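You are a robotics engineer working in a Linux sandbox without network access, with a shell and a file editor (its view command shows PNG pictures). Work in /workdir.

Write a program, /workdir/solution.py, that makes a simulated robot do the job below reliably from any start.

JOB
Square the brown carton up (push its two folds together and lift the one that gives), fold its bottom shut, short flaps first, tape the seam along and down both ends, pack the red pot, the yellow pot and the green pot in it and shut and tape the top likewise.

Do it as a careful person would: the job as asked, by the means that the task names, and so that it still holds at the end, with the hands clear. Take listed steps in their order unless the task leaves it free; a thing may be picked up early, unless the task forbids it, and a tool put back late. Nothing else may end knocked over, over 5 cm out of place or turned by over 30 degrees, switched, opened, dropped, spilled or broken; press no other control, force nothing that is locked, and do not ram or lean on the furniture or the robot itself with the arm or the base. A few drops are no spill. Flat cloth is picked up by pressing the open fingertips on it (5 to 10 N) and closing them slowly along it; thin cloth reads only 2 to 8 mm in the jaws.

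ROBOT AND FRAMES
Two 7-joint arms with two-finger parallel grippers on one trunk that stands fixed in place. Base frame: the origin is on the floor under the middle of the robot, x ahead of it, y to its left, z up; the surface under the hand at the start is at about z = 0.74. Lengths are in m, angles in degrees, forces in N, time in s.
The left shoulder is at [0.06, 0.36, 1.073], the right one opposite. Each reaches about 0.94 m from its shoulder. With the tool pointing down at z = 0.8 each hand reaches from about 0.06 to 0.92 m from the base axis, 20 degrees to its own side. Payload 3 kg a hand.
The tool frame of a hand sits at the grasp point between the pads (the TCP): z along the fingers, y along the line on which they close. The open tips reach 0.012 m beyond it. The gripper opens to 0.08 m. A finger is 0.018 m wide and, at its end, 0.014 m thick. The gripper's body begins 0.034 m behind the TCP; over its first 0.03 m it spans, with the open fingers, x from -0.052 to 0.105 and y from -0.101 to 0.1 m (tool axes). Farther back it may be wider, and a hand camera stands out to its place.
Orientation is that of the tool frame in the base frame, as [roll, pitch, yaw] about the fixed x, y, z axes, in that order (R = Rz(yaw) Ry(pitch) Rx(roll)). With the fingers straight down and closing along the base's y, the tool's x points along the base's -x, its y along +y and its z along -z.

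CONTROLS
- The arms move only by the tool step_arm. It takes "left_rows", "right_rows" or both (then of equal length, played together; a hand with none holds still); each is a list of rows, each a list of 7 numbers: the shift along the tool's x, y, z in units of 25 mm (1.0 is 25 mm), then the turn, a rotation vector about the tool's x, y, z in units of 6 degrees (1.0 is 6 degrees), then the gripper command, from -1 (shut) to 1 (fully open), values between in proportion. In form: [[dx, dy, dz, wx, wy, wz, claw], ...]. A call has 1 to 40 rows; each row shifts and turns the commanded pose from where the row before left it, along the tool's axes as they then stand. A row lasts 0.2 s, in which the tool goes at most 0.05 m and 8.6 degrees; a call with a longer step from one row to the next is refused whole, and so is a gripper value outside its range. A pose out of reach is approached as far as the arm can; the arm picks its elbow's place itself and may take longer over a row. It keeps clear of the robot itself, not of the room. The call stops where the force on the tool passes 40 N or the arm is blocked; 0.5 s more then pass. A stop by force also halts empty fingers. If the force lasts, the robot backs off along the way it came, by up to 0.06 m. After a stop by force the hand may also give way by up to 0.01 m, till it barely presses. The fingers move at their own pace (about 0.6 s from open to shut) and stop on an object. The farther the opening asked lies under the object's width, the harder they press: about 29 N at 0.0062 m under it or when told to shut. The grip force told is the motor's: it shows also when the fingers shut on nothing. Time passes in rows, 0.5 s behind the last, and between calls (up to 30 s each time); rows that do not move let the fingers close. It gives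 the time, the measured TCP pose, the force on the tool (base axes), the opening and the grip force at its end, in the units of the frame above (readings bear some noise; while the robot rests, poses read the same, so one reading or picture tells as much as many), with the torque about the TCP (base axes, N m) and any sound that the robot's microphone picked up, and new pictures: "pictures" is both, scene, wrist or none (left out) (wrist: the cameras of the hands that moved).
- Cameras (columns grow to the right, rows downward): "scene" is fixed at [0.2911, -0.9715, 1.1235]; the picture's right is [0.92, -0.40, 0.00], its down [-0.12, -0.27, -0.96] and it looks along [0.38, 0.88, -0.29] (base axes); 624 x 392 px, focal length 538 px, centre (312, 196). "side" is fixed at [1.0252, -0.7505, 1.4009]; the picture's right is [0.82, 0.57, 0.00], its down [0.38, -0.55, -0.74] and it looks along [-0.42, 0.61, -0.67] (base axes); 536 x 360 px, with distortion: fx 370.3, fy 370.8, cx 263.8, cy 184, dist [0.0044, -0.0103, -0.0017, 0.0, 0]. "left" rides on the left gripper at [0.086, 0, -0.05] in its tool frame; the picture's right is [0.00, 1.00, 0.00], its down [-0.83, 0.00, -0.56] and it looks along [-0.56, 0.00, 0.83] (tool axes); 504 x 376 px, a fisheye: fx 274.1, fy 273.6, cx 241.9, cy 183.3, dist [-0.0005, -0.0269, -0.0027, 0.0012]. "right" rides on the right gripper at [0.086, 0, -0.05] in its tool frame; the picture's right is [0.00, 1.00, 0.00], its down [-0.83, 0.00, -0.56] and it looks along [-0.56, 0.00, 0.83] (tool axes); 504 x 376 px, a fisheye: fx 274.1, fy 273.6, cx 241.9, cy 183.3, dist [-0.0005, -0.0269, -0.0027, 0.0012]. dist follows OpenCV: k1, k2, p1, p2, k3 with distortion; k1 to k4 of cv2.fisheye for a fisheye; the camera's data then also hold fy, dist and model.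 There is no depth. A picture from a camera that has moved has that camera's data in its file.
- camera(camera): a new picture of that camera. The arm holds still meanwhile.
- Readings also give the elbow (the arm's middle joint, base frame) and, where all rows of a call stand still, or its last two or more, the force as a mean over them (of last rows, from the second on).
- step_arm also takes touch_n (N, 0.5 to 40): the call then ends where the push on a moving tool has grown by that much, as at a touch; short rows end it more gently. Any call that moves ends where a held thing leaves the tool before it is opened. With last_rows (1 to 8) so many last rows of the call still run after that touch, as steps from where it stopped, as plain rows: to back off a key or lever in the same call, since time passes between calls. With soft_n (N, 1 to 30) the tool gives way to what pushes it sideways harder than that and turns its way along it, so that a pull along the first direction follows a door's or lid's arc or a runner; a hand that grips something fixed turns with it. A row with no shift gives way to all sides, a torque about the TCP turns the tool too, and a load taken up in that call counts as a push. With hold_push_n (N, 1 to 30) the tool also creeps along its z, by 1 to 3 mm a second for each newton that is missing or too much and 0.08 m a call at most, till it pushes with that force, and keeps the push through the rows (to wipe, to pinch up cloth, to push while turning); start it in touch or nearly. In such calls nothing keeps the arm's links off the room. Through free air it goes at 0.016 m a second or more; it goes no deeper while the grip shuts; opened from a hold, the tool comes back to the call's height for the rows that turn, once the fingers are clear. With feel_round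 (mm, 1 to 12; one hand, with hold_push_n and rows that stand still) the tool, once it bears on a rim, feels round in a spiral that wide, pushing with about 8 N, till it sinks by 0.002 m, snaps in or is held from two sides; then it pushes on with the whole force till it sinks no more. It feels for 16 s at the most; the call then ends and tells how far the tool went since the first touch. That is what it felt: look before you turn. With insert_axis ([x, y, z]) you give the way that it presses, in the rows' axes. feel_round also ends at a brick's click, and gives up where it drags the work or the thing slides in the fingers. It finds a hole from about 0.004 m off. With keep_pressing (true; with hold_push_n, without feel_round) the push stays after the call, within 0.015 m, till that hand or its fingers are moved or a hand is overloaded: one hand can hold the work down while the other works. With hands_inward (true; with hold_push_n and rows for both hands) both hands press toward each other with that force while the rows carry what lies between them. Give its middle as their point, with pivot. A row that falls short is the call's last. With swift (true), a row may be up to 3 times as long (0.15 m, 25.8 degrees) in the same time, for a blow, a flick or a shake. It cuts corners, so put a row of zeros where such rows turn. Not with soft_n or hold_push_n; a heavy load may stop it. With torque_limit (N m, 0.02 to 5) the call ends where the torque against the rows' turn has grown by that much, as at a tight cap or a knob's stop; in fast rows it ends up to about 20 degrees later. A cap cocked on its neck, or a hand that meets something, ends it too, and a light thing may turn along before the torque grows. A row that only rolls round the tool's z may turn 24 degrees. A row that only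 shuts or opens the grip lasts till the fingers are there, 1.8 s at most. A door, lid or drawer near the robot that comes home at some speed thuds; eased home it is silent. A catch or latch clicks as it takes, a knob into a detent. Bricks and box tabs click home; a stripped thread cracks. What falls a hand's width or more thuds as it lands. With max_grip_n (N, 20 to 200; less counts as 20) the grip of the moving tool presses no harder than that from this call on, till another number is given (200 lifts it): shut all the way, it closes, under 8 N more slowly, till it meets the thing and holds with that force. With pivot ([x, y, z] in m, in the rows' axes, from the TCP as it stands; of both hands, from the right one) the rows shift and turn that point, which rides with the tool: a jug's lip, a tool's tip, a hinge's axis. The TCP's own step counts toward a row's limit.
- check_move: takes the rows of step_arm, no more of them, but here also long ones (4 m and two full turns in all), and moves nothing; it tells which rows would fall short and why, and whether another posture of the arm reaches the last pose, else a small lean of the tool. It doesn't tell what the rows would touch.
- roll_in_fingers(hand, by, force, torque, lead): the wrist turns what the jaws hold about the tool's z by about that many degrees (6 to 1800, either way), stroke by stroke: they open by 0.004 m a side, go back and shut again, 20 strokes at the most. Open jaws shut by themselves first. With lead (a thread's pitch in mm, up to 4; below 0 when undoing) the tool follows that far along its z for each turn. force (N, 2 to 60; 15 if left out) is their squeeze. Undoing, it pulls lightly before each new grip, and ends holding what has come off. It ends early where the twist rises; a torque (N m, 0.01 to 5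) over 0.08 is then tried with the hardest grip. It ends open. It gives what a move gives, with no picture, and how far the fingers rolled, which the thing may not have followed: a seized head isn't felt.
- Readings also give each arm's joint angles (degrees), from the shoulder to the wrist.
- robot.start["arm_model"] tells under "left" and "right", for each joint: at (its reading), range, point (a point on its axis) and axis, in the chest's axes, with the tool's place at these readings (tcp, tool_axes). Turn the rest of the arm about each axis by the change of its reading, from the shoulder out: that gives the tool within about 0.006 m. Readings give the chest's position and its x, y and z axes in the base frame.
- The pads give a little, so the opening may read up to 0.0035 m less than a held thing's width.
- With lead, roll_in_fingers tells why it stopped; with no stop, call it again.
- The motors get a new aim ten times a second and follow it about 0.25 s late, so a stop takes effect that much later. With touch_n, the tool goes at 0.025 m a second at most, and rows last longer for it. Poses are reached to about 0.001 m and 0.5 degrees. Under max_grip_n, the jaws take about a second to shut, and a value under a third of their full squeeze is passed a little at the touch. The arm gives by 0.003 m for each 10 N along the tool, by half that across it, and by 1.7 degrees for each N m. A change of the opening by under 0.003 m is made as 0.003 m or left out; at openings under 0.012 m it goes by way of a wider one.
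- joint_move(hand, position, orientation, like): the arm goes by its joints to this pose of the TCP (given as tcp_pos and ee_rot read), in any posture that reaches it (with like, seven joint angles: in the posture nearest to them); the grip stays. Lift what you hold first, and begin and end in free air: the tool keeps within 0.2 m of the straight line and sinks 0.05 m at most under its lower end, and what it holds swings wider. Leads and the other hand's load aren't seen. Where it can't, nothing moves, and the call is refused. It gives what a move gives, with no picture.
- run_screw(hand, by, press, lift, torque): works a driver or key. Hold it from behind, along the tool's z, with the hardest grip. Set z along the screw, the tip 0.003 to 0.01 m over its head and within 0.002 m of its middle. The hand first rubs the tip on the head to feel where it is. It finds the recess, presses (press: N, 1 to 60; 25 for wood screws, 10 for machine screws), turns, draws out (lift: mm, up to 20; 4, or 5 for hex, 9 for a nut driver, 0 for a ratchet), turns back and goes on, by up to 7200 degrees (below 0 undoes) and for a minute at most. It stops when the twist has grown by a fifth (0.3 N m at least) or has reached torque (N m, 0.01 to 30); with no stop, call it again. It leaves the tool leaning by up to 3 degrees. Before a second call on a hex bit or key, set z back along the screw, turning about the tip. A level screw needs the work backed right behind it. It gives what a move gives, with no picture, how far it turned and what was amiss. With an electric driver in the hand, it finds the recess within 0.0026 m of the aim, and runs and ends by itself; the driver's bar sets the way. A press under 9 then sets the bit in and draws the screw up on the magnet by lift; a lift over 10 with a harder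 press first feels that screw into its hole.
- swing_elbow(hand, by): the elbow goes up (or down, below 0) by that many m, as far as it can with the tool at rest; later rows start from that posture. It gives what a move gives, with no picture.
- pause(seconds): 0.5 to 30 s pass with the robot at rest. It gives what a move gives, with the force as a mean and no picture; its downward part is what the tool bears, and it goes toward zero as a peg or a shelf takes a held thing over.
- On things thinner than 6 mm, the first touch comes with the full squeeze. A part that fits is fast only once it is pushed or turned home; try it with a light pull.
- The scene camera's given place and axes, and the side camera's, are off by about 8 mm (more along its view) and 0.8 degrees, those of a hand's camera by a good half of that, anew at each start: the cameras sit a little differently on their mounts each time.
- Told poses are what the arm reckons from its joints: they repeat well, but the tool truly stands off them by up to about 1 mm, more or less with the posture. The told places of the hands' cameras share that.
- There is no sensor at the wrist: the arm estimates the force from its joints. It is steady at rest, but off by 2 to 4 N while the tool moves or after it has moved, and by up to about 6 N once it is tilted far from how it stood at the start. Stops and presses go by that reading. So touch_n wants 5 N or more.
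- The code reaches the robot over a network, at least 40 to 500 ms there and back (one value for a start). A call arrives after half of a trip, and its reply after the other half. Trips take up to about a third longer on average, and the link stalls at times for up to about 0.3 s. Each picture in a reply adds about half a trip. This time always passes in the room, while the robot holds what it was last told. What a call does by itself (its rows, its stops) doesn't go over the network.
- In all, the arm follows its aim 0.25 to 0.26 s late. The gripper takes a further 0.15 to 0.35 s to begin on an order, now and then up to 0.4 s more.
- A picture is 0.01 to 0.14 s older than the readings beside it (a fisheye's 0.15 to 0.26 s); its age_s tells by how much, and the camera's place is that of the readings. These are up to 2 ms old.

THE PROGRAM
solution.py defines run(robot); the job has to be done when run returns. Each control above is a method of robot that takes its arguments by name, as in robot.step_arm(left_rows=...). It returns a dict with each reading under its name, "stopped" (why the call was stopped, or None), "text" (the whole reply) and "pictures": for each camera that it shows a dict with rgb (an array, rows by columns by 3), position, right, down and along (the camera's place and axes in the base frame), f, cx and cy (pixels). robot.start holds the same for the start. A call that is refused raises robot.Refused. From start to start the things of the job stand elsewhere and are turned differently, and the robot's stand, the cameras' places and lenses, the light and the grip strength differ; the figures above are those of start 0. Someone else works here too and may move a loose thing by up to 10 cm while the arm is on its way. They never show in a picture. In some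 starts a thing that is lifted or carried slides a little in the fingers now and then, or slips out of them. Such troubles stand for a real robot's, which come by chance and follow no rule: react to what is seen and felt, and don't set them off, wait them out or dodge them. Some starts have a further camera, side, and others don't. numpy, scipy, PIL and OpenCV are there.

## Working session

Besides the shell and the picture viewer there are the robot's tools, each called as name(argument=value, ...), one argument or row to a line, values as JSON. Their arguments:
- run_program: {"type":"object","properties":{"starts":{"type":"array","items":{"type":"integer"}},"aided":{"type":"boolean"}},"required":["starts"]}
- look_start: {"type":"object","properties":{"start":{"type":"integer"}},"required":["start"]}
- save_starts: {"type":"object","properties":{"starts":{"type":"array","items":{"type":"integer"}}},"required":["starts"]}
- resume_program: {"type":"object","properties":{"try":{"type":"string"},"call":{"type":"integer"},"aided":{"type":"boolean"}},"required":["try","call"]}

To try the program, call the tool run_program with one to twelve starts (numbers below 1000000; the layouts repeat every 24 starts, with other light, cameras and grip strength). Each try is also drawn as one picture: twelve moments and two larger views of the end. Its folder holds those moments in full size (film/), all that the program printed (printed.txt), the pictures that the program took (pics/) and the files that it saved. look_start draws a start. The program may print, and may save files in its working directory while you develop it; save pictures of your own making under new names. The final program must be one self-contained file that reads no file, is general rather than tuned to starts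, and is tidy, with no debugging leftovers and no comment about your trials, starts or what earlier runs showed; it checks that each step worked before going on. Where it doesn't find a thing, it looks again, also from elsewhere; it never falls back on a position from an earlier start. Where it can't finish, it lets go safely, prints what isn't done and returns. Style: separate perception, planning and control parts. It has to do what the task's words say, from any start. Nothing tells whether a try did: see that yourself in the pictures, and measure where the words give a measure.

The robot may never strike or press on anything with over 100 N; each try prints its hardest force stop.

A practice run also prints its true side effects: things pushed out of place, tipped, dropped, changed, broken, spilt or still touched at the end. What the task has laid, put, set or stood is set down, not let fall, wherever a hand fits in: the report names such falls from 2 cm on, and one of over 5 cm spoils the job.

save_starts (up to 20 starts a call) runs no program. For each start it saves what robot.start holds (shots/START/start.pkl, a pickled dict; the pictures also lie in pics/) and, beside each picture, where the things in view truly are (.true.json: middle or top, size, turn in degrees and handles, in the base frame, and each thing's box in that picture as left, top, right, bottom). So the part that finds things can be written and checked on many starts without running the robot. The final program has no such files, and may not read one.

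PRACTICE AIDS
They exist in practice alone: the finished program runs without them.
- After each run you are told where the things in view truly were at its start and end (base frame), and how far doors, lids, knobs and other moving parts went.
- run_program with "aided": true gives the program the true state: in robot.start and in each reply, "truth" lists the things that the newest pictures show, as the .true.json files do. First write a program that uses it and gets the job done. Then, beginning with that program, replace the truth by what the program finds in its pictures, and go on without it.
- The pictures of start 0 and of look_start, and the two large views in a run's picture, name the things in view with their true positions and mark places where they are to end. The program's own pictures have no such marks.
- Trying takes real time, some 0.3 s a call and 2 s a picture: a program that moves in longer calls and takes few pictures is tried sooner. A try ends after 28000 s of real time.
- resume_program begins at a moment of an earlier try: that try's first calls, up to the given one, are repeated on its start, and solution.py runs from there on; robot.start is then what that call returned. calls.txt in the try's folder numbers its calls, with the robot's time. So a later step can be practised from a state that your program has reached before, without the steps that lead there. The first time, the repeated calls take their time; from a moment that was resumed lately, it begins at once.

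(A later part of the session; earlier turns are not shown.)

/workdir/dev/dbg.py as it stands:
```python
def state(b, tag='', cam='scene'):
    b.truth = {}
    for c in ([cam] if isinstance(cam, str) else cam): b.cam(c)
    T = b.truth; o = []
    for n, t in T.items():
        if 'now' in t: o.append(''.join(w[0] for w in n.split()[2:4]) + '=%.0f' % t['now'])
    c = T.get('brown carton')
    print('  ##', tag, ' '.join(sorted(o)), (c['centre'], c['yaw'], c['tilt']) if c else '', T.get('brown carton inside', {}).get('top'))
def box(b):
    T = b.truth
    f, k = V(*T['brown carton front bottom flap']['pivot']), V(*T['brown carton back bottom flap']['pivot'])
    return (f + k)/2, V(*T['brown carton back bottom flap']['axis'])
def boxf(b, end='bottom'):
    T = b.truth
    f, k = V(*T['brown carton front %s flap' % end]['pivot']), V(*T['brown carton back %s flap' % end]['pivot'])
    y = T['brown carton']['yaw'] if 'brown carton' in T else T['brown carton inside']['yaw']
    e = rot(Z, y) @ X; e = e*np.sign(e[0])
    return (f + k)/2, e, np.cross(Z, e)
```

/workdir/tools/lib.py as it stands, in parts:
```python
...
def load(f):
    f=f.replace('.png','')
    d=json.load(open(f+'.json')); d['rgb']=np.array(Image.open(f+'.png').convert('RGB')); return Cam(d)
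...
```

```bash
cd /workdir; ls dev tools runs; cat mk.sh
```

```text
dev:
base.py
cam.py
dbg.py
e1.py
e10.py
e11.py
e12.py
e13.py
e14.py
e15.py
e2.py
e3.py
e4.py
e5.py
e6.py
e7.py
e8.py
e9.py
kin.py

runs:
003_start7
004_start17
005_start17
006_start17
007_start6
008_start6
009_start6
010_start6
011_start6
012_start6
013_start6
014_start6
015_start6
016_start6
017_start6
018_start6
019_start6
020_start6
021_start6
022_start6
023_start6
024_start6
025_start6

tools:
lib.py
mont.py
summ.py
#!/bin/bash
cd /workdir; cat dev/base.py dev/kin.py dev/cam.py dev/dbg.py "$@" > solution.py
```

```bash
cd /workdir; cat dev/base.py dev/kin.py dev/cam.py dev/dbg.py
```

```text
import numpy as np, math, json, time
from scipy.spatial.transform import Rotation as Rot
import cv2

def V(*a): return np.array(a, float)
def unit(v):
    v = np.asarray(v, float); return v / np.linalg.norm(v)
def rot(axis, deg): return Rot.from_rotvec(unit(axis) * math.radians(deg)).as_matrix()
X, Y, Z = np.eye(3)
def frame(z, y=None, x=None):
    z = unit(z)
    if y is not None:
        y = unit(np.asarray(y, float) - z * np.dot(y, z)); x = np.cross(y, z)
    else:
        x = unit(np.asarray(x, float) - z * np.dot(x, z)); y = np.cross(z, x)
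    return np.column_stack([x, y, z])
DOWN = frame(-Z, y=Y)
np.set_printoptions(precision=4, suppress=True, linewidth=200)

class Bot:
    def __init__(s, robot):
        s.r = robot; s.last = robot.start; s.truth = {}
        s.note(robot.start)
        s.grip = {h: min(1, max(-1, s.last[h + '_opening'] / 0.04 - 1)) if s.last[h+'_finger_force'] < 5 else -1 for h in ('left', 'right')}
        s.cmd = {h: (s.pos(h), s.R(h)) for h in ('left', 'right')}; s.mem = {}
        import glob
        if s.last['clock'] > 0:
            key = s.key()
            for f in sorted(glob.glob('../*/cmd.jsonl'), reverse=True):
                hit = [l for l in open(f) if l.startswith(key)]
                if hit:
                    d = json.loads(hit[-1].split('|')[1]); s.grip = d['grip']; s.mem = d['mem']
                    s.cmd = {h: (np.array(v[0]), np.array(v[1])) for h, v in d['cmd'].items()}; break
            else: print('no cmd record')
    def key(s): return '%.1f %s %s' % (s.last['clock'], s.last['left_tcp_pos'], s.last['right_tcp_pos'])
    def save(s):
        with open('cmd.jsonl', 'a') as f:
            f.write(s.key() + '|' + json.dumps({'grip': s.grip, 'mem': s.mem, 'cmd': {h: (v[0].tolist(), v[1].tolist()) for h, v in s.cmd.items()}}, default=lambda o: o.tolist()) + '\n')
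    def cp(s, h): return s.cmd[h][0].copy()
    def cR(s, h): return s.cmd[h][1].copy()
    def note(s, rep):
        s.last = {**s.last, **rep}
        for t in rep.get('truth') or []: s.truth[t['name']] = t
        return rep
    def pos(s, h): return V(*s.last[h + '_tcp_pos'])
    def R(s, h): return Rot.from_euler('xyz', s.last[h + '_ee_rot'], degrees=True).as_matrix()
    def force(s, h): return V(*s.last[h + '_wrist_force'])
    def q(s, h): return V(*s.last[h + '_joint angles'])
    def rows(s, h, poses):
        p, R = s.cmd[h]; out = []
        for p1, R1, g in poses:
            d = R.T @ (p1 - p) / 0.025
            w = Rot.from_matrix(R.T @ R1).as_rotvec(degrees=True) / 6
            out.append([*map(float, d), *map(float, w), float(g)])
            p, R = p1, R1
        return out
    def path(s, ways, v=0.04, w=8.0):
        """ways: {hand: [(p,R,opening or None),...]} equal length"""
        cur = {h: s.cmd[h] for h in ways}; out = {h: [] for h in ways}
        for i in range(len(next(iter(ways.values())))):
            n = 1; seg = {}
            for h in ways:
                wp = ways[h][i]
                p1 = cur[h][0] if wp[0] is None else np.asarray(wp[0], float)
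                R1 = cur[h][1] if wp[1] is None else wp[1]
                if len(wp) > 2 and wp[2] is not None: s.grip[h] = wp[2] / 0.04 - 1
                rv = Rot.from_matrix(cur[h][1].T @ R1).as_rotvec()
                n = max(n, math.ceil(np.linalg.norm(p1 - cur[h][0]) / v - 1e-6), math.ceil(math.degrees(np.linalg.norm(rv)) / w - 1e-6))
                seg[h] = (p1, R1, rv)
            for h in ways:
                p1, R1, rv = seg[h]
                for k in range(1, n + 1):
                    out[h].append((cur[h][0] + (p1 - cur[h][0]) * k / n, cur[h][1] @ Rot.from_rotvec(rv * k / n).as_matrix(), s.grip[h]))
                cur[h] = (p1, R1)
        return out
    def play(s, poses, hold=0, **kw):
        for h in poses: poses[h] = poses[h] + [poses[h][-1]] * hold
        n = len(next(iter(poses.values()))); pics = kw.pop('pictures', None)
        for i in range(0, n, 40):
            a = {h + '_rows': s.rows(h, poses[h][i:i + 40]) for h in poses}
            if pics and i + 40 >= n: a['pictures'] = pics
            rep = s.note(s.r.step_arm(**a, **kw))
            short = [k + ': ' + str(v) for k, v in rep.items() if 'out of reach' in k]
            for h in poses:
                s.cmd[h] = (s.pos(h), s.R(h)) if rep['stopped'] or short else poses[h][i:i + 40][-1][:2]
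            s.save()
            if short: print('   SHORT:', short); break
            if rep['stopped']:
                print('   STOP:', rep['stopped'][:95], [(h, s.pos(h), s.q(h)) for h in poses]); break
        for h in ([] if getattr(s, 'quiet', 0) else poses):
            e = s.pos(h) - poses[h][-1][0]
            ea = np.linalg.norm(Rot.from_matrix(s.R(h).T @ poses[h][-1][1]).as_rotvec(degrees=True))
            print(f't={s.last["clock"]:.1f} {h[0]} at {s.pos(h)} err {e*1000} {ea:.1f}deg F {s.force(h)} open {s.last[h+"_opening"]} q {s.q(h)}')
        return rep
    def go(s, h, *wps, v=0.04, w=8.0, **kw):
        return s.play(s.path({h: list(wps)}, v, w), **kw)
    def go2(s, L, R, v=0.04, w=8.0, **kw):
        return s.play(s.path({'left': L, 'right': R}, v, w), **kw)
    def cam(s, c):
        p = s.note(s.r.camera(camera=c))['pictures'][c]; s.save(); return p
    def wait(s, t): s.note(s.r.pause(seconds=t)); s.save()
    def lookat(s, h, target, eye, down):
        """put the hand camera at eye looking at target, picture-down about 'down'"""
        a = unit(np.asarray(target) - eye); d = unit(down - a * np.dot(down, a)); r = np.cross(d, a)
        Ct = np.column_stack([V(0, 1, 0), V(-0.8268, 0, -0.5624), V(-0.5624, 0, 0.8268)])
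        R = np.column_stack([r, d, a]) @ Ct.T
        R = Rot.from_matrix(R).as_matrix()
        return eye - R @ V(0.086, 0, -0.05), R
def sind(x): return math.sin(math.radians(x))
def cosd(x): return math.cos(math.radians(x))
class Arm:
    def __init__(s, start, h):
        m = start['arm_model'][h]
        C = np.array(start['chest axes'], float).T; c = V(*start['chest position'])
        s.at = np.array(m['at']); s.lo, s.hi = np.array(m['range'], float).T
        s.pt = np.array(m['point']) @ C.T + c
        s.ax = np.array([unit(a) for a in m['axis']]) @ C.T
        s.tcp = C @ V(*m['tcp']) + c
        s.Rt = Rot.from_matrix(C @ np.array(m['tool_axes']).T).as_matrix()
        s.K = [np.array([[0, -a[2], a[1]], [a[2], 0, -a[0]], [-a[1], a[0], 0]]) for a in s.ax]
        s.K2 = [k @ k for k in s.K]
    def chain(s, q):
        R = np.eye(3); t = np.zeros(3); pts = np.empty((7, 3)); axs = np.empty((7, 3))
        for i, a in enumerate(np.radians(q - s.at)):
            pts[i] = R @ s.pt[i] + t; axs[i] = R @ s.ax[i]
            R = R @ (np.eye(3) + math.sin(a) * s.K[i] + (1 - math.cos(a)) * s.K2[i])
            t = pts[i] - R @ s.pt[i]
        return R @ s.tcp + t, R @ s.Rt, pts, axs
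    def fk(s, q): return s.chain(q)[:2]
    def ik(s, p, R, q0, iters=60, centre=0.0):
        q = np.array(q0, float); mid = (s.lo + s.hi) / 2; half = (s.hi - s.lo) / 2
        for it in range(iters):
            pp, RR, pts, axs = s.chain(q)
            e = np.r_[p - pp, 0.3 * Rot.from_matrix(R @ RR.T).as_rotvec()]
            J = np.vstack([np.cross(axs, pp - pts).T, 0.3 * axs.T])
            Ji = J.T @ np.linalg.inv(J @ J.T + 1e-4 * np.eye(6))
            dq = Ji @ e
            if centre and it < iters - 8:
                dq += (np.eye(7) - Ji @ J) @ (-centre * ((q - mid) / half) ** 5)
            elif np.linalg.norm(e) < 1e-4: break
            q = np.clip(q + np.degrees(dq * min(1, 0.3 / (np.abs(dq).max() + 1e-9))), s.lo, s.hi)
        pp, RR = s.fk(q)
        return q, np.linalg.norm(np.r_[p - pp, 0.3 * Rot.from_matrix(R @ RR.T).as_rotvec()])
    def margin(s, q): return np.minimum(q - s.lo, s.hi - q).min()
class Cam:
    def __init__(s, d):
        s.rgb = d.get('rgb'); s.p = np.array(d['position'], float)
        s.R = np.array([d['right'], d['down'], d['along']], float)
        s.f = V(d['f'], d.get('fy', d['f'])); s.c = V(d['cx'], d['cy'])
        s.fish = d.get('model') == 'fisheye'
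        s.k = np.array(d['dist'], float) if d.get('dist') is not None else np.zeros(5)
    def project(s, P):
        q = (np.asarray(P, float) - s.p) @ s.R.T
        if s.fish:
            r = np.hypot(q[..., 0], q[..., 1]) + 1e-12; t = np.arctan2(r, q[..., 2]); t2 = t * t
            k = s.k; td = t * (1 + t2 * (k[0] + t2 * (k[1] + t2 * (k[2] + t2 * k[3]))))
            xy = q[..., :2] * (td / r)[..., None]
        else:
            xy = q[..., :2] / q[..., 2:]; r2 = (xy ** 2).sum(-1); k = s.k; x, y = xy[..., 0], xy[..., 1]
            rad = 1 + r2 * (k[0] + r2 * (k[1] + r2 * k[4]))
            xy = np.stack([x * rad + 2 * k[2] * x * y + k[3] * (r2 + 2 * x * x), y * rad + k[2] * (r2 + 2 * y * y) + 2 * k[3] * x * y], -1)
        return xy * s.f + s.c
    def ray(s, uv):
        xy = (np.asarray(uv, float) - s.c) / s.f
        if s.fish:
            td = np.hypot(xy[..., 0], xy[..., 1]) + 1e-12; t = td.copy(); k = s.k
            for _ in range(12):
                t2 = t * t; t = td / (1 + t2 * (k[0] + t2 * (k[1] + t2 * (k[2] + t2 * k[3]))))
            d = np.concatenate([xy * (np.sin(t) / td)[..., None], np.cos(t)[..., None]], -1)
        else:
            d = np.concatenate([xy, np.ones(xy.shape[:-1] + (1,))], -1); d /= np.linalg.norm(d, axis=-1, keepdims=True)
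        return d @ s.R
    def on_plane(s, uv, p0, n=Z):
        d = s.ray(uv); return s.p + d * (np.dot(np.asarray(p0) - s.p, n) / (d @ n))[..., None]
    def ortho(s, o, ex, ey, nx, ny, res):
        g = np.asarray(o) + (np.arange(nx)[None, :, None] * np.asarray(ex) + np.arange(ny)[:, None, None] * np.asarray(ey)) * res
        uv = s.project(g).astype(np.float32)
        return cv2.remap(s.rgb, uv[..., 0], uv[..., 1], cv2.INTER_LINEAR)
def state(b, tag='', cam='scene'):
    b.truth = {}
    for c in ([cam] if isinstance(cam, str) else cam): b.cam(c)
    T = b.truth; o = []
    for n, t in T.items():
        if 'now' in t: o.append(''.join(w[0] for w in n.split()[2:4]) + '=%.0f' % t['now'])
    c = T.get('brown carton')
    print('  ##', tag, ' '.join(sorted(o)), (c['centre'], c['yaw'], c['tilt']) if c else '', T.get('brown carton inside', {}).get('top'))
def box(b):
    T = b.truth
    f, k = V(*T['brown carton front bottom flap']['pivot']), V(*T['brown carton back bottom flap']['pivot'])
    return (f + k)/2, V(*T['brown carton back bottom flap']['axis'])
def boxf(b, end='bottom'):
    T = b.truth
    f, k = V(*T['brown carton front %s flap' % end]['pivot']), V(*T['brown carton back %s flap' % end]['pivot'])
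    y = T['brown carton']['yaw'] if 'brown carton' in T else T['brown carton inside']['yaw']
    e = rot(Z, y) @ X; e = e*np.sign(e[0])
    return (f + k)/2, e, np.cross(Z, e)
```

```bash
cd /workdir; for f in e9 e13 e15 e14 e6; do echo "#### $f"; cat dev/$f.py; done; cat tools/mont.py tools/lib.py
```

```text
#### e9
def run(robot):
    b = Bot(robot); b.quiet = True
    c = b.truth['brown carton']; C = V(*c['centre']); C[2] = 0.74
    a = rot(Z, c['yaw']) @ X
    gp = V(*b.truth['green pot']['centre']); to = V(0.5, 0.3, 0.76)
    b.go('left', (gp + 0.1*Z, DOWN), (gp + 0.005*Z, DOWN), hold=1); b.go('left', (None, None, 0), hold=4)
    b.go('left', (gp + 0.015*Z, DOWN), (to + 0.015*Z, DOWN), (to + 0.005*Z, DOWN), hold=1); b.go('left', (None, None, 0.08), hold=4); b.go('left', (to + 0.15*Z, DOWN))
    LF = C - 0.11*a + 0.003*Z; H = C + 0.11*a + 0.003*Z
    def left(t, sq, up=0):
        R = frame(-Z*cosd(t) + a*sind(t), x=-a)
        return (LF + (sq - 0.002*sind(t)/sind(20))*a - 0.0015*Z + 0.018*sind(t)*Z + 0.009*R[:,0] - 0.012*R[:,2] + up*Z, R, 0.05)
    def side(th, sq, up=0):
        R = frame(-Z, x=a)
        P = H + 0.15*(a*cosd(th) + Z*max(0, sind(th) - 0.035))
        return (P + 0.009*a + 0.0105*Z - sq*a + up*Z, R, 0.05)
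    def vee(th, psi, sq, dn=0, up=0):
        R = frame(-Z*cosd(psi) - a*sind(psi), y=-a)
        top = H + 0.15*(a*cosd(th) + Z*sind(th)) + 0.003*Z
        depth = 0.08*sind(psi)
        out = 0.003*sind(th) - depth*min(math.tan(math.radians(psi)), math.tan(math.radians(90 - th)))
        tip = top - depth*Z + out*a
        return (tip + 0.04*R[:,1] - 0.012*R[:,2] - sq*a + (up - dn)*Z, R, 0.08)
    def rep(tag): state(b, '%s F %s %s' % (tag, b.force('left'), b.force('right')))
    b.go2([left(0, -0.012, 0.05), left(0, -0.012)], [side(2, -0.012, up=0.05), side(2, -0.012)], hold=1, v=0.03)
    W = [(2, 0.0), (2, 0.015), (6, 0.015), (12, 0.014), (20, 0.008), (30, 0.005), (45, 0.004), (55, 0.003)]
    b.go2([left(0, sq) for th, sq in W], [side(th, sq) for th, sq in W], v=0.005, hold=1); rep('55')
    b.go('right', side(45, 0), side(30, 0), side(15, 0), side(15, -0.02), side(15, -0.02, 0.05), v=0.012); rep('rest')
    b.go('right', vee(17, 15, -0.015, up=0.04), vee(17, 15, -0.015, up=0.004), hold=1); rep('vee')
    for W in [[(17, 0, 0.002, -0.004), (30, 0, 0.003, -0.002), (40, 5, 0.003, 0), (50, 12, 0.003, 0), (60, 20, 0.003, 0.001)], [(70, 20, 0.002, 0.003), (82, 20, 0.002, 0.006)]]:
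        b.go2([left(t, sq) for th, t, sq, dn in W], [vee(th, 15, sq, dn) for th, t, sq, dn in W], v=0.008, w=3, hold=1)
        rep(W[-1])
    b.go('left', left(20, -0.01, 0.002), left(20, -0.03, 0.02), v=0.005); rep('left off')
    b.go('left', left(0, -0.06, 0.06), left(0, -0.2, 0.2), v=0.03)
    for W in [[90, 100], [110, 120], [130, 140]]:
        b.go('right', *[vee(th, 15, 0.001, 0.005) for th in W], v=0.008, w=3, hold=1); rep(W[-1])
    b.go('right', *[vee(th, 15, 0, 0.002) for th in (130, 120, 110, 100, 90, 80, 70)], vee(60, 15, -0.02, up=0.04), v=0.008, hold=1); rep('released')
#### e13
PSI = -25
E_ = rot(Z, PSI) @ X; L_ = np.cross(Z, E_)
def stand(b, M):
    c = b.truth['brown carton']; a = rot(Z, c['yaw']) @ X; d = np.cross(Z, a)
    F = V(*b.truth['brown carton back bottom flap']['centre']) - 0.020*d
    R0 = frame(d, x=a)
    b.go('right', (F - 0.05*d + 0.12*Z + 0.05*a, frame(d - Z, x=a), 0.05), (F - 0.06*d, R0), (F, R0), hold=1)
    b.go('right', (None, None, 0), hold=4, max_grip_n=200)
    end = M - 0.017*E_ - 0.0745*L_; end[2] = 0.975
    goal = V(F[0] + 0.14, end[1], 0)
    W = []
    for p in range(0, 91, 10):
        q = F + (goal - F)*p/90; q[2] = 0.74 + 0.232*sind(p) + 0.15*cosd(p) + 0.025
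        W.append((q, frame(d*cosd(p) - Z*sind(p), x=a)))
    b.go('right', *W, (end + 0.02*Z, frame(-Z, x=-E_)), (end, None), hold=1, v=0.03, w=6)
    b.go('right', (None, None, 0.03), hold=3); b.go('right', (b.cp('right') + 0.06*Z, None))

def shorts(b, M, zh, rep):
    def push(s, d, h, g, lean=12):
        R = frame(-Z*cosd(lean) + s*L_*sind(lean), x=-s*L_)
        return (V(M[0], M[1], zh + h + 0.009*sind(lean)) + s*E_*(0.1115 - d + 0.014 + g/2) - 0.012*R[:,2], R, g)
    def both(W, **kw): b.go2([push(-1, *w) for w in W], [push(1, *w) for w in W], **kw)
    b.go('right', push(1, -0.018, 0.11, 0.0))
    both([(-0.018, 0.11, 0.0), (-0.018, 0.05, 0.0)], v=0.03)
    for W in [[(0.0, 0.05, 0.016), (0.01, 0.048, 0.03), (0.02, 0.044, 0.05), (0.03, 0.035, 0.065)], [(0.038, 0.02, 0.08), (0.038, 0.002, 0.08)], [(0.038, -0.012, 0.08)], [(0.038, -0.024, 0.08)]]:
        both(W, v=0.005, hold=2); rep(W[-1])
    both([(0.038, 0.03, 0.08), (0.02, 0.11, 0.05)], v=0.01, hold=1); rep('released', ['scene', 'side'])

def run(robot):
    b = Bot(robot)
    def rep(tag, c='scene'): state(b, '%s F %s %s' % (tag, b.force('left'), b.force('right')), c)
    rep('start', ['scene', 'side']); b.quiet = True
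    M = V(0.63, -0.13, 0)
    stand(b, M); rep('stands', ['scene', 'side']); print(box(b))
    shorts(b, M, 0.913, rep); print(b.q('left'), b.q('right'))
#### e15
def run(robot):
    b = Bot(robot); b.quiet = True
    def rep(tag, c='scene'): state(b, '%s F %s %s' % (tag, b.force('left'), b.force('right')), c)
    rep('start', ['scene', 'side'])
    M, E_, L_ = boxf(b); zh = 0.913
    def push(s, d, h, g, lean=12):
        R = frame(-Z*cosd(lean) + s*L_*sind(lean), x=-s*L_)
        return (V(M[0], M[1], zh + h + 0.009*sind(lean)) + s*E_*(0.1115 - d + 0.014 + g/2) - 0.012*R[:,2], R, g)
    def both(W, **kw): b.go2([push(-1, *w) for w in W], [push(1, *w) for w in W], **kw)
    both([(0.038, 0.1, 0.08), (0.038, 0.02, 0.08)], v=0.03)
    for W in [[(0.038, -0.022, 0.08)], [(0.038, -0.03, 0.08)], [(0.038, -0.037, 0.08)], [(0.032, -0.037, 0.068)], [(0.026, -0.037, 0.056)]]:
        both(W, v=0.005, hold=2); rep(W[-1])
    both([(0.032, -0.037, 0.068), (0.038, -0.03, 0.08), (0.038, 0.03, 0.08), (0.02, 0.11, 0.05)], v=0.01, hold=1); rep('released', ['scene', 'side'])
#### e14
def longs(b, M, E_, L_, rep):
    def push(s, ph, r=0.055, off=0.0, lean=15):
        R = frame(-Z*cosd(lean) - s*L_*sind(lean), x=s*L_)
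        n = s*L_*cosd(ph) + Z*sind(ph)
        c = M + s*0.077*L_ + r*(-s*L_*sind(ph) + Z*cosd(ph)) + (0.0015 + off)*n
        tip = c + 0.009*R[:,0]*np.clip(np.dot(R[:,0], n)*8, -1, 1)
        return (tip - 0.012*R[:,2] - s*0.022*E_, R, 0.05)
    def both(W, **kw): b.go2([push(1, *w) for w in W], [push(-1, *w) for w in W], **kw)
    b.go2([(push(1, 0, 0.11, 0.02)[0], None), push(1, 0, 0.11, 0.015)], [(push(-1, 0, 0.11, 0.02)[0], None), push(-1, 0, 0.11, 0.015)], v=0.03)
    both([(0, 0.055, 0.015)], v=0.02)
    for W in [[(0,), (15,)], [(30,)], [(45,), (60,)], [(75, 0.05), (90, 0.05)]]:
        both(W, v=0.005, hold=2); rep(W[-1])
    both([(75, 0.05), (60,), (45,), (30,), (15,), (15, 0.11, 0.02)], v=0.01, hold=1); rep('released', ['scene', 'side'])

def run(robot):
    b = Bot(robot); b.quiet = True
    def rep(tag, c='scene'): state(b, '%s F %s %s' % (tag, b.force('left'), b.force('right')), c)
    rep('start', ['scene', 'side'])
    longs(b, *boxf(b), rep); print(b.q('left'), b.q('right'))
#### e6
def gun_pose(P, pull, up, a):
    """roller centre P; a = lean (negative: handle leans toward pull)"""
    t = math.radians(a); u = -up*math.cos(t) + pull*math.sin(t); n = -pull*math.cos(t) - up*math.sin(t)
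    return P - 0.179*u + 0.036*n, frame(-np.cross(u, n), y=n)

def run(robot):
    b = Bot(robot)
    for y, a, dz in [(-0.11, -45, 0.005), (-0.11, 0, 0.005), (-0.11, 30, 0.005)]:
        P = V(0.665, y, 0.7495 + 0.012)
        if a == -45: b.go('left', b.lookat('left', V(0.62,-0.11,0.77), V(0.6, 0.06, 0.87), Z+Y))
        b.go('right', gun_pose(P + 0.03*Z, -X, Z, a), v=0.03, w=6)
        b.go('right', gun_pose(P - dz*Z, -X, Z, a), v=0.008, hold=5)
        rep = b.go('right', gun_pose(P - dz*Z - 0.08*X, -X, Z, a), v=0.005, hold=2)
        b.cam('left')
        rep = b.go('right', gun_pose(P + 0.03*Z - 0.08*X, -X, Z, a), v=0.008, hold=2)
        b.cam('left')
import sys
from PIL import Image, ImageDraw
out=sys.argv[1]; cols=int(sys.argv[2]); sc=float(sys.argv[3]); fs=sys.argv[4:]
ims=[Image.open(f).convert('RGB') for f in fs]
ims=[im.resize((int(im.width*sc),int(im.height*sc)),Image.LANCZOS) for im in ims]
w=max(i.width for i in ims); h=max(i.height for i in ims)
M=Image.new('RGB',(w*cols,h*((len(ims)+cols-1)//cols)))
for k,(im,f) in enumerate(zip(ims,fs)):
    M.paste(im,((k%cols)*w,(k//cols)*h)); ImageDraw.Draw(M).text(((k%cols)*w+3,(k//cols)*h+3),f.split('/')[-1],fill=(255,255,0))
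M.save(out)
import sys
for f in ('base','kin','cam'): exec(open(f'/workdir/dev/{f}.py').read())
from PIL import Image, ImageDraw
import glob, pickle
def load(f):
    f=f.replace('.png','')
    d=json.load(open(f+'.json')); d['rgb']=np.array(Image.open(f+'.png').convert('RGB')); return Cam(d)
def tri(obs):
    A=np.zeros((3,3)); b=np.zeros(3)
    for c,uv in obs:
        d=c.ray(uv); M=np.eye(3)-np.outer(d,d); A+=M; b+=M@c.p
    P=np.linalg.solve(A,b); return P,[np.linalg.norm(c.project(P)-uv) for c,uv in obs]
```

```bash
cd /workdir; ls runs/025_start6 runs/025_start6/pics | head -60; tail -8 runs/025_start6/calls.txt; cat runs/025_start6/printed.txt | tail -20; ls v; python3 -c "
import json
d=json.load(open('shots/6/pics/000_scene.true.json'))
for t in (d if isinstance(d,list) else d.get('things',d)): print(t)
"
```

```text
runs/025_start6:
calls.txt
cmd.jsonl
film
film.png
pics
printed.txt
solution.py

runs/025_start6/pics:
089_side.json
089_side.png
090_scene.json
090_scene.png
091_side.json
091_side.png
095_scene.json
095_scene.png
097_scene.json
097_scene.png
099_scene.json
099_scene.png
101_scene.json
101_scene.png
103_scene.json
103_scene.png
104_side.json
104_side.png
74 130.9 s camera
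75 133.3 s step_arm
76 133.6 s camera
77 137.3 s step_arm
78 137.6 s camera
79 140.1 s step_arm
80 140.4 s camera
81 140.7 s camera
no cmd record
  ## start F [ 0.5  0.7 -0.3] [ 0.6 -0.3  0.8] bb=-1 bt=0 bw=88 fb=-1 ft=1 lb=95 lt=0 lw=92 rb=93 rt=-0 rw=92 ([0.658, -0.059, 0.866], 157.0, 90) [0.627, -0.129, 0.911]
  ## (15,) F [0.4 5.2 1.4] [-1.5 -5.9  2.6] bb=13 bt=0 bw=89 fb=12 ft=1 lb=95 lt=0 lw=91 rb=93 rt=-0 rw=91 ([0.658, -0.058, 0.866], 157.0, 90) [0.628, -0.129, 0.911]
  ## (30,) F [1.6 5.7 5.4] [ 0.  -6.1  4.3] bb=28 bt=0 bw=89 fb=27 ft=1 lb=95 lt=0 lw=91 rb=93 rt=-0 rw=91 ([0.658, -0.058, 0.866], 157.0, 90) [0.628, -0.129, 0.911]
  ## (60,) F [0.  4.1 7.3] [-0.9 -4.1  5.6] bb=58 bt=0 bw=88 fb=57 ft=1 lb=95 lt=0 lw=92 rb=93 rt=-0 rw=92 ([0.658, -0.058, 0.866], 157.0, 90) [0.628, -0.128, 0.911]
  ## (90, 0.05) F [1.2 3.4 5.4] [-0.1 -4.6  6.4] bb=87 bt=0 bw=88 fb=87 ft=1 lb=94 lt=0 lw=92 rb=93 rt=-0 rw=92 ([0.657, -0.057, 0.866], 158.0, 90) [0.628, -0.128, 0.911]
   STOP: stopped in row 9 (left hand): the arm was blocked (forearm on something outside); the commanded [('left', array([ 0.6302, -0.0702,  0.9718]), array([-14.5,  61.8,  72.5,  84.1, -46.6,  68.8, -55.3])), ('right', array([ 0.6286, -0.1927,  0.9726]), array([ 35.8,  11.5, -21.9, 122.5,  25.8,  40. , -71.2]))]
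  ## released F [-0.9 -0.5  0.8] [0.8 0.8 1.3] bb=45 bt=1 bw=89 fb=45 ft=0 lb=94 lt=0 lw=91 rb=93 rt=-0 rw=91 ([0.658, -0.058, 0.866], 158.0, 90) [0.628, -0.129, 0.911]
[-14.5  61.8  72.5  84.1 -46.6  68.8 -55.3] [ 35.8  11.5 -21.9 122.5  25.8  40.  -71.2]
a.png
all_left_0.png
all_left_1.png
all_right_0.png
all_right_1.png
all_scene_0.png
all_scene_1.png
b.png
{'name': 'brown carton', 'centre': [0.62, -0.145, 0.742], 'size': [0.22, 0.101, 0.004], 'yaw': -90.0, 'tilt': 0, 'foot_top_z': [0.74, 0.743]}
{'name': 'red pot', 'centre': [0.74, 0.18, 0.76], 'size': [0.055, 0.055, 0.04], 'yaw': 10.0, 'tilt': 0, 'foot_top_z': [0.74, 0.78], 'box': [287, 172, 311, 195]}
{'name': 'brown carton inside', 'top': [0.575, -0.145, 0.818], 'size': [0.208, 0.138], 'yaw': -90.0}
{'name': 'yellow pot', 'centre': [0.798, 0.011, 0.76], 'size': [0.055, 0.055, 0.04], 'yaw': -132.0, 'tilt': 0, 'foot_top_z': [0.74, 0.78], 'box': [347, 191, 373, 218]}
{'name': 'green pot', 'centre': [0.5, 0.101, 0.76], 'size': [0.055, 0.055, 0.04], 'yaw': 128.0, 'tilt': 0, 'foot_top_z': [0.74, 0.78], 'box': [203, 205, 231, 234]}
{'name': 'brown carton back wall', 'centre': [0.62, -0.295, 0.751], 'moves': 'turns', 'axis': [-1.0, 0.0, 0.0], 'pivot': [0.62, -0.405, 0.749], 'now': 178.0, 'shut_open': [90.0, 0.0], 'box': [317, 264, 455, 360]}
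{'name': 'brown carton back top flap', 'centre': [0.709, -0.295, 0.751], 'handles': [[0.739, -0.295, 0.751]], 'moves': 'turns', 'axis': [0.0, 1.0, 0.0], 'pivot': [0.671, -0.295, 0.751], 'now': 0.0, 'shut_open': [90.0, 0.0], 'box': [367, 254, 489, 334]}
{'name': 'brown carton right wall', 'centre': [0.62, -0.33, 0.744], 'moves': 'turns', 'axis': [-1.0, 0.0, 0.0], 'pivot': [0.62, -0.255, 0.743], 'now': 2.0, 'shut_open': [90.0, 0.0], 'box': [401, 337, 453, 361]}
{'name': 'brown carton back bottom flap', 'centre': [0.531, -0.295, 0.751], 'handles': [[0.501, -0.331, 0.751]], 'moves': 'turns', 'axis': [0.0, -1.0, 0.0], 'pivot': [0.569, -0.295, 0.751], 'now': 0.0, 'shut_open': [90.0, 0.0], 'box': [279, 282, 399, 380]}
{'name': 'brown carton right top flap', 'centre': [0.705, -0.33, 0.744], 'handles': [[0.735, -0.33, 0.744]], 'moves': 'turns', 'axis': [0.0, -1.0, 0.03], 'pivot': [0.667, -0.33, 0.744], 'now': -0.0, 'shut_open': [90.0, 0.0], 'box': [455, 319, 487, 335]}
{'name': 'brown carton right bottom flap', 'centre': [0.535, -0.33, 0.744], 'handles': [[0.505, -0.306, 0.744]], 'moves': 'turns', 'axis': [0.0, 1.0, -0.03], 'pivot': [0.573, -0.33, 0.744], 'now': -0.0, 'shut_open': [90.0, 0.0], 'box': [303, 323, 401, 381]}
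{'name': 'brown carton left wall', 'centre': [0.62, -0.11, 0.748], 'moves': 'turns', 'axis': [-1.0, 0.0, 0.0], 'pivot': [0.62, -0.185, 0.749], 'now': 2.0, 'shut_open': [90.0, 0.0], 'box': [279, 233, 363, 280]}
{'name': 'brown carton front top flap', 'centre': [0.709, -0.145, 0.742], 'handles': [[0.739, -0.145, 0.742]], 'moves': 'turns', 'axis': [0.0, -1.0, 0.0], 'pivot': [0.671, -0.145, 0.742], 'now': 0.0, 'shut_open': [90.0, 0.0]}
{'name': 'brown carton front bottom flap', 'centre': [0.531, -0.145, 0.742], 'handles': [[0.501, -0.109, 0.742]], 'moves': 'turns', 'axis': [0.0, 1.0, 0.0], 'pivot': [0.569, -0.145, 0.742], 'now': 0.0, 'shut_open': [90.0, 0.0], 'box': [242, 257, 315, 322]}
{'name': 'brown carton left top flap', 'centre': [0.705, -0.11, 0.748], 'handles': [[0.735, -0.11, 0.748]], 'moves': 'turns', 'axis': [0.0, 1.0, -0.03], 'pivot': [0.667, -0.11, 0.748], 'now': 0.0, 'shut_open': [90.0, 0.0], 'box': [321, 225, 396, 265]}
{'name': 'brown carton left bottom flap', 'centre': [0.535, -0.11, 0.748], 'handles': [[0.505, -0.134, 0.749]], 'moves': 'turns', 'axis': [0.0, -1.0, 0.03], 'pivot': [0.573, -0.11, 0.748], 'now': 0.0, 'shut_open': [90.0, 0.0], 'box': [244, 245, 318, 294]}
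```

View /workdir/start0/pics/000_side.png

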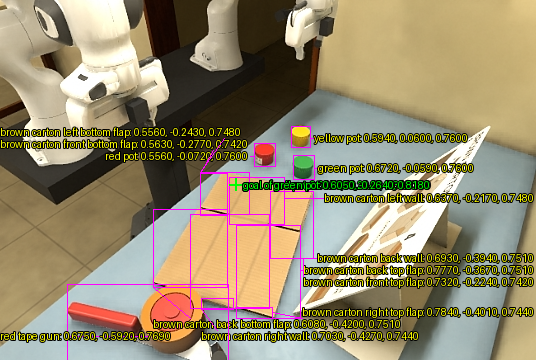

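```bash
cd /workdir; for r in 003_start7 004_start17 005_start17 006_start17 020_start6; do echo $r; ls runs/$r/pics | grep png | tr '\n' ' '; echo; done; python3 tools/mont.py v/a.png 3 1 $(ls runs/003_start7/pics/*.png | head -12)
```

```text
003_start7
000_left.png 000_right.png 000_scene.png 000_side.png 001_right.png 002_right.png 003_right.png 004_right.png 006_right.png 008_right.png 008_scene.png 
004_start17
000_left.png 000_right.png 000_scene.png 000_side.png 001_right.png 005_right.png 006_right.png 009_right.png 009_scene.png 010_left.png 011_left.png 012_left.png 014_left.png 
005_start17
000_left.png 000_right.png 000_scene.png 000_side.png 003_right.png 005_right.png 006_right.png 007_right.png 009_right.png 010_right.png 010_scene.png 011_left.png 012_left.png 013_left.png 015_left.png 
006_start17
000_left.png 000_right.png 000_scene.png 000_side.png 001_left.png 001_right.png 001_scene.png 003_scene.png 005_scene.png 007_scene.png 009_scene.png 011_scene.png 013_scene.png 016_scene.png 017_side.png 
020_start6
000_left.png 000_right.png 000_scene.png 000_side.png 004_right.png 006_right.png 009_right.png 012_left.png 
```

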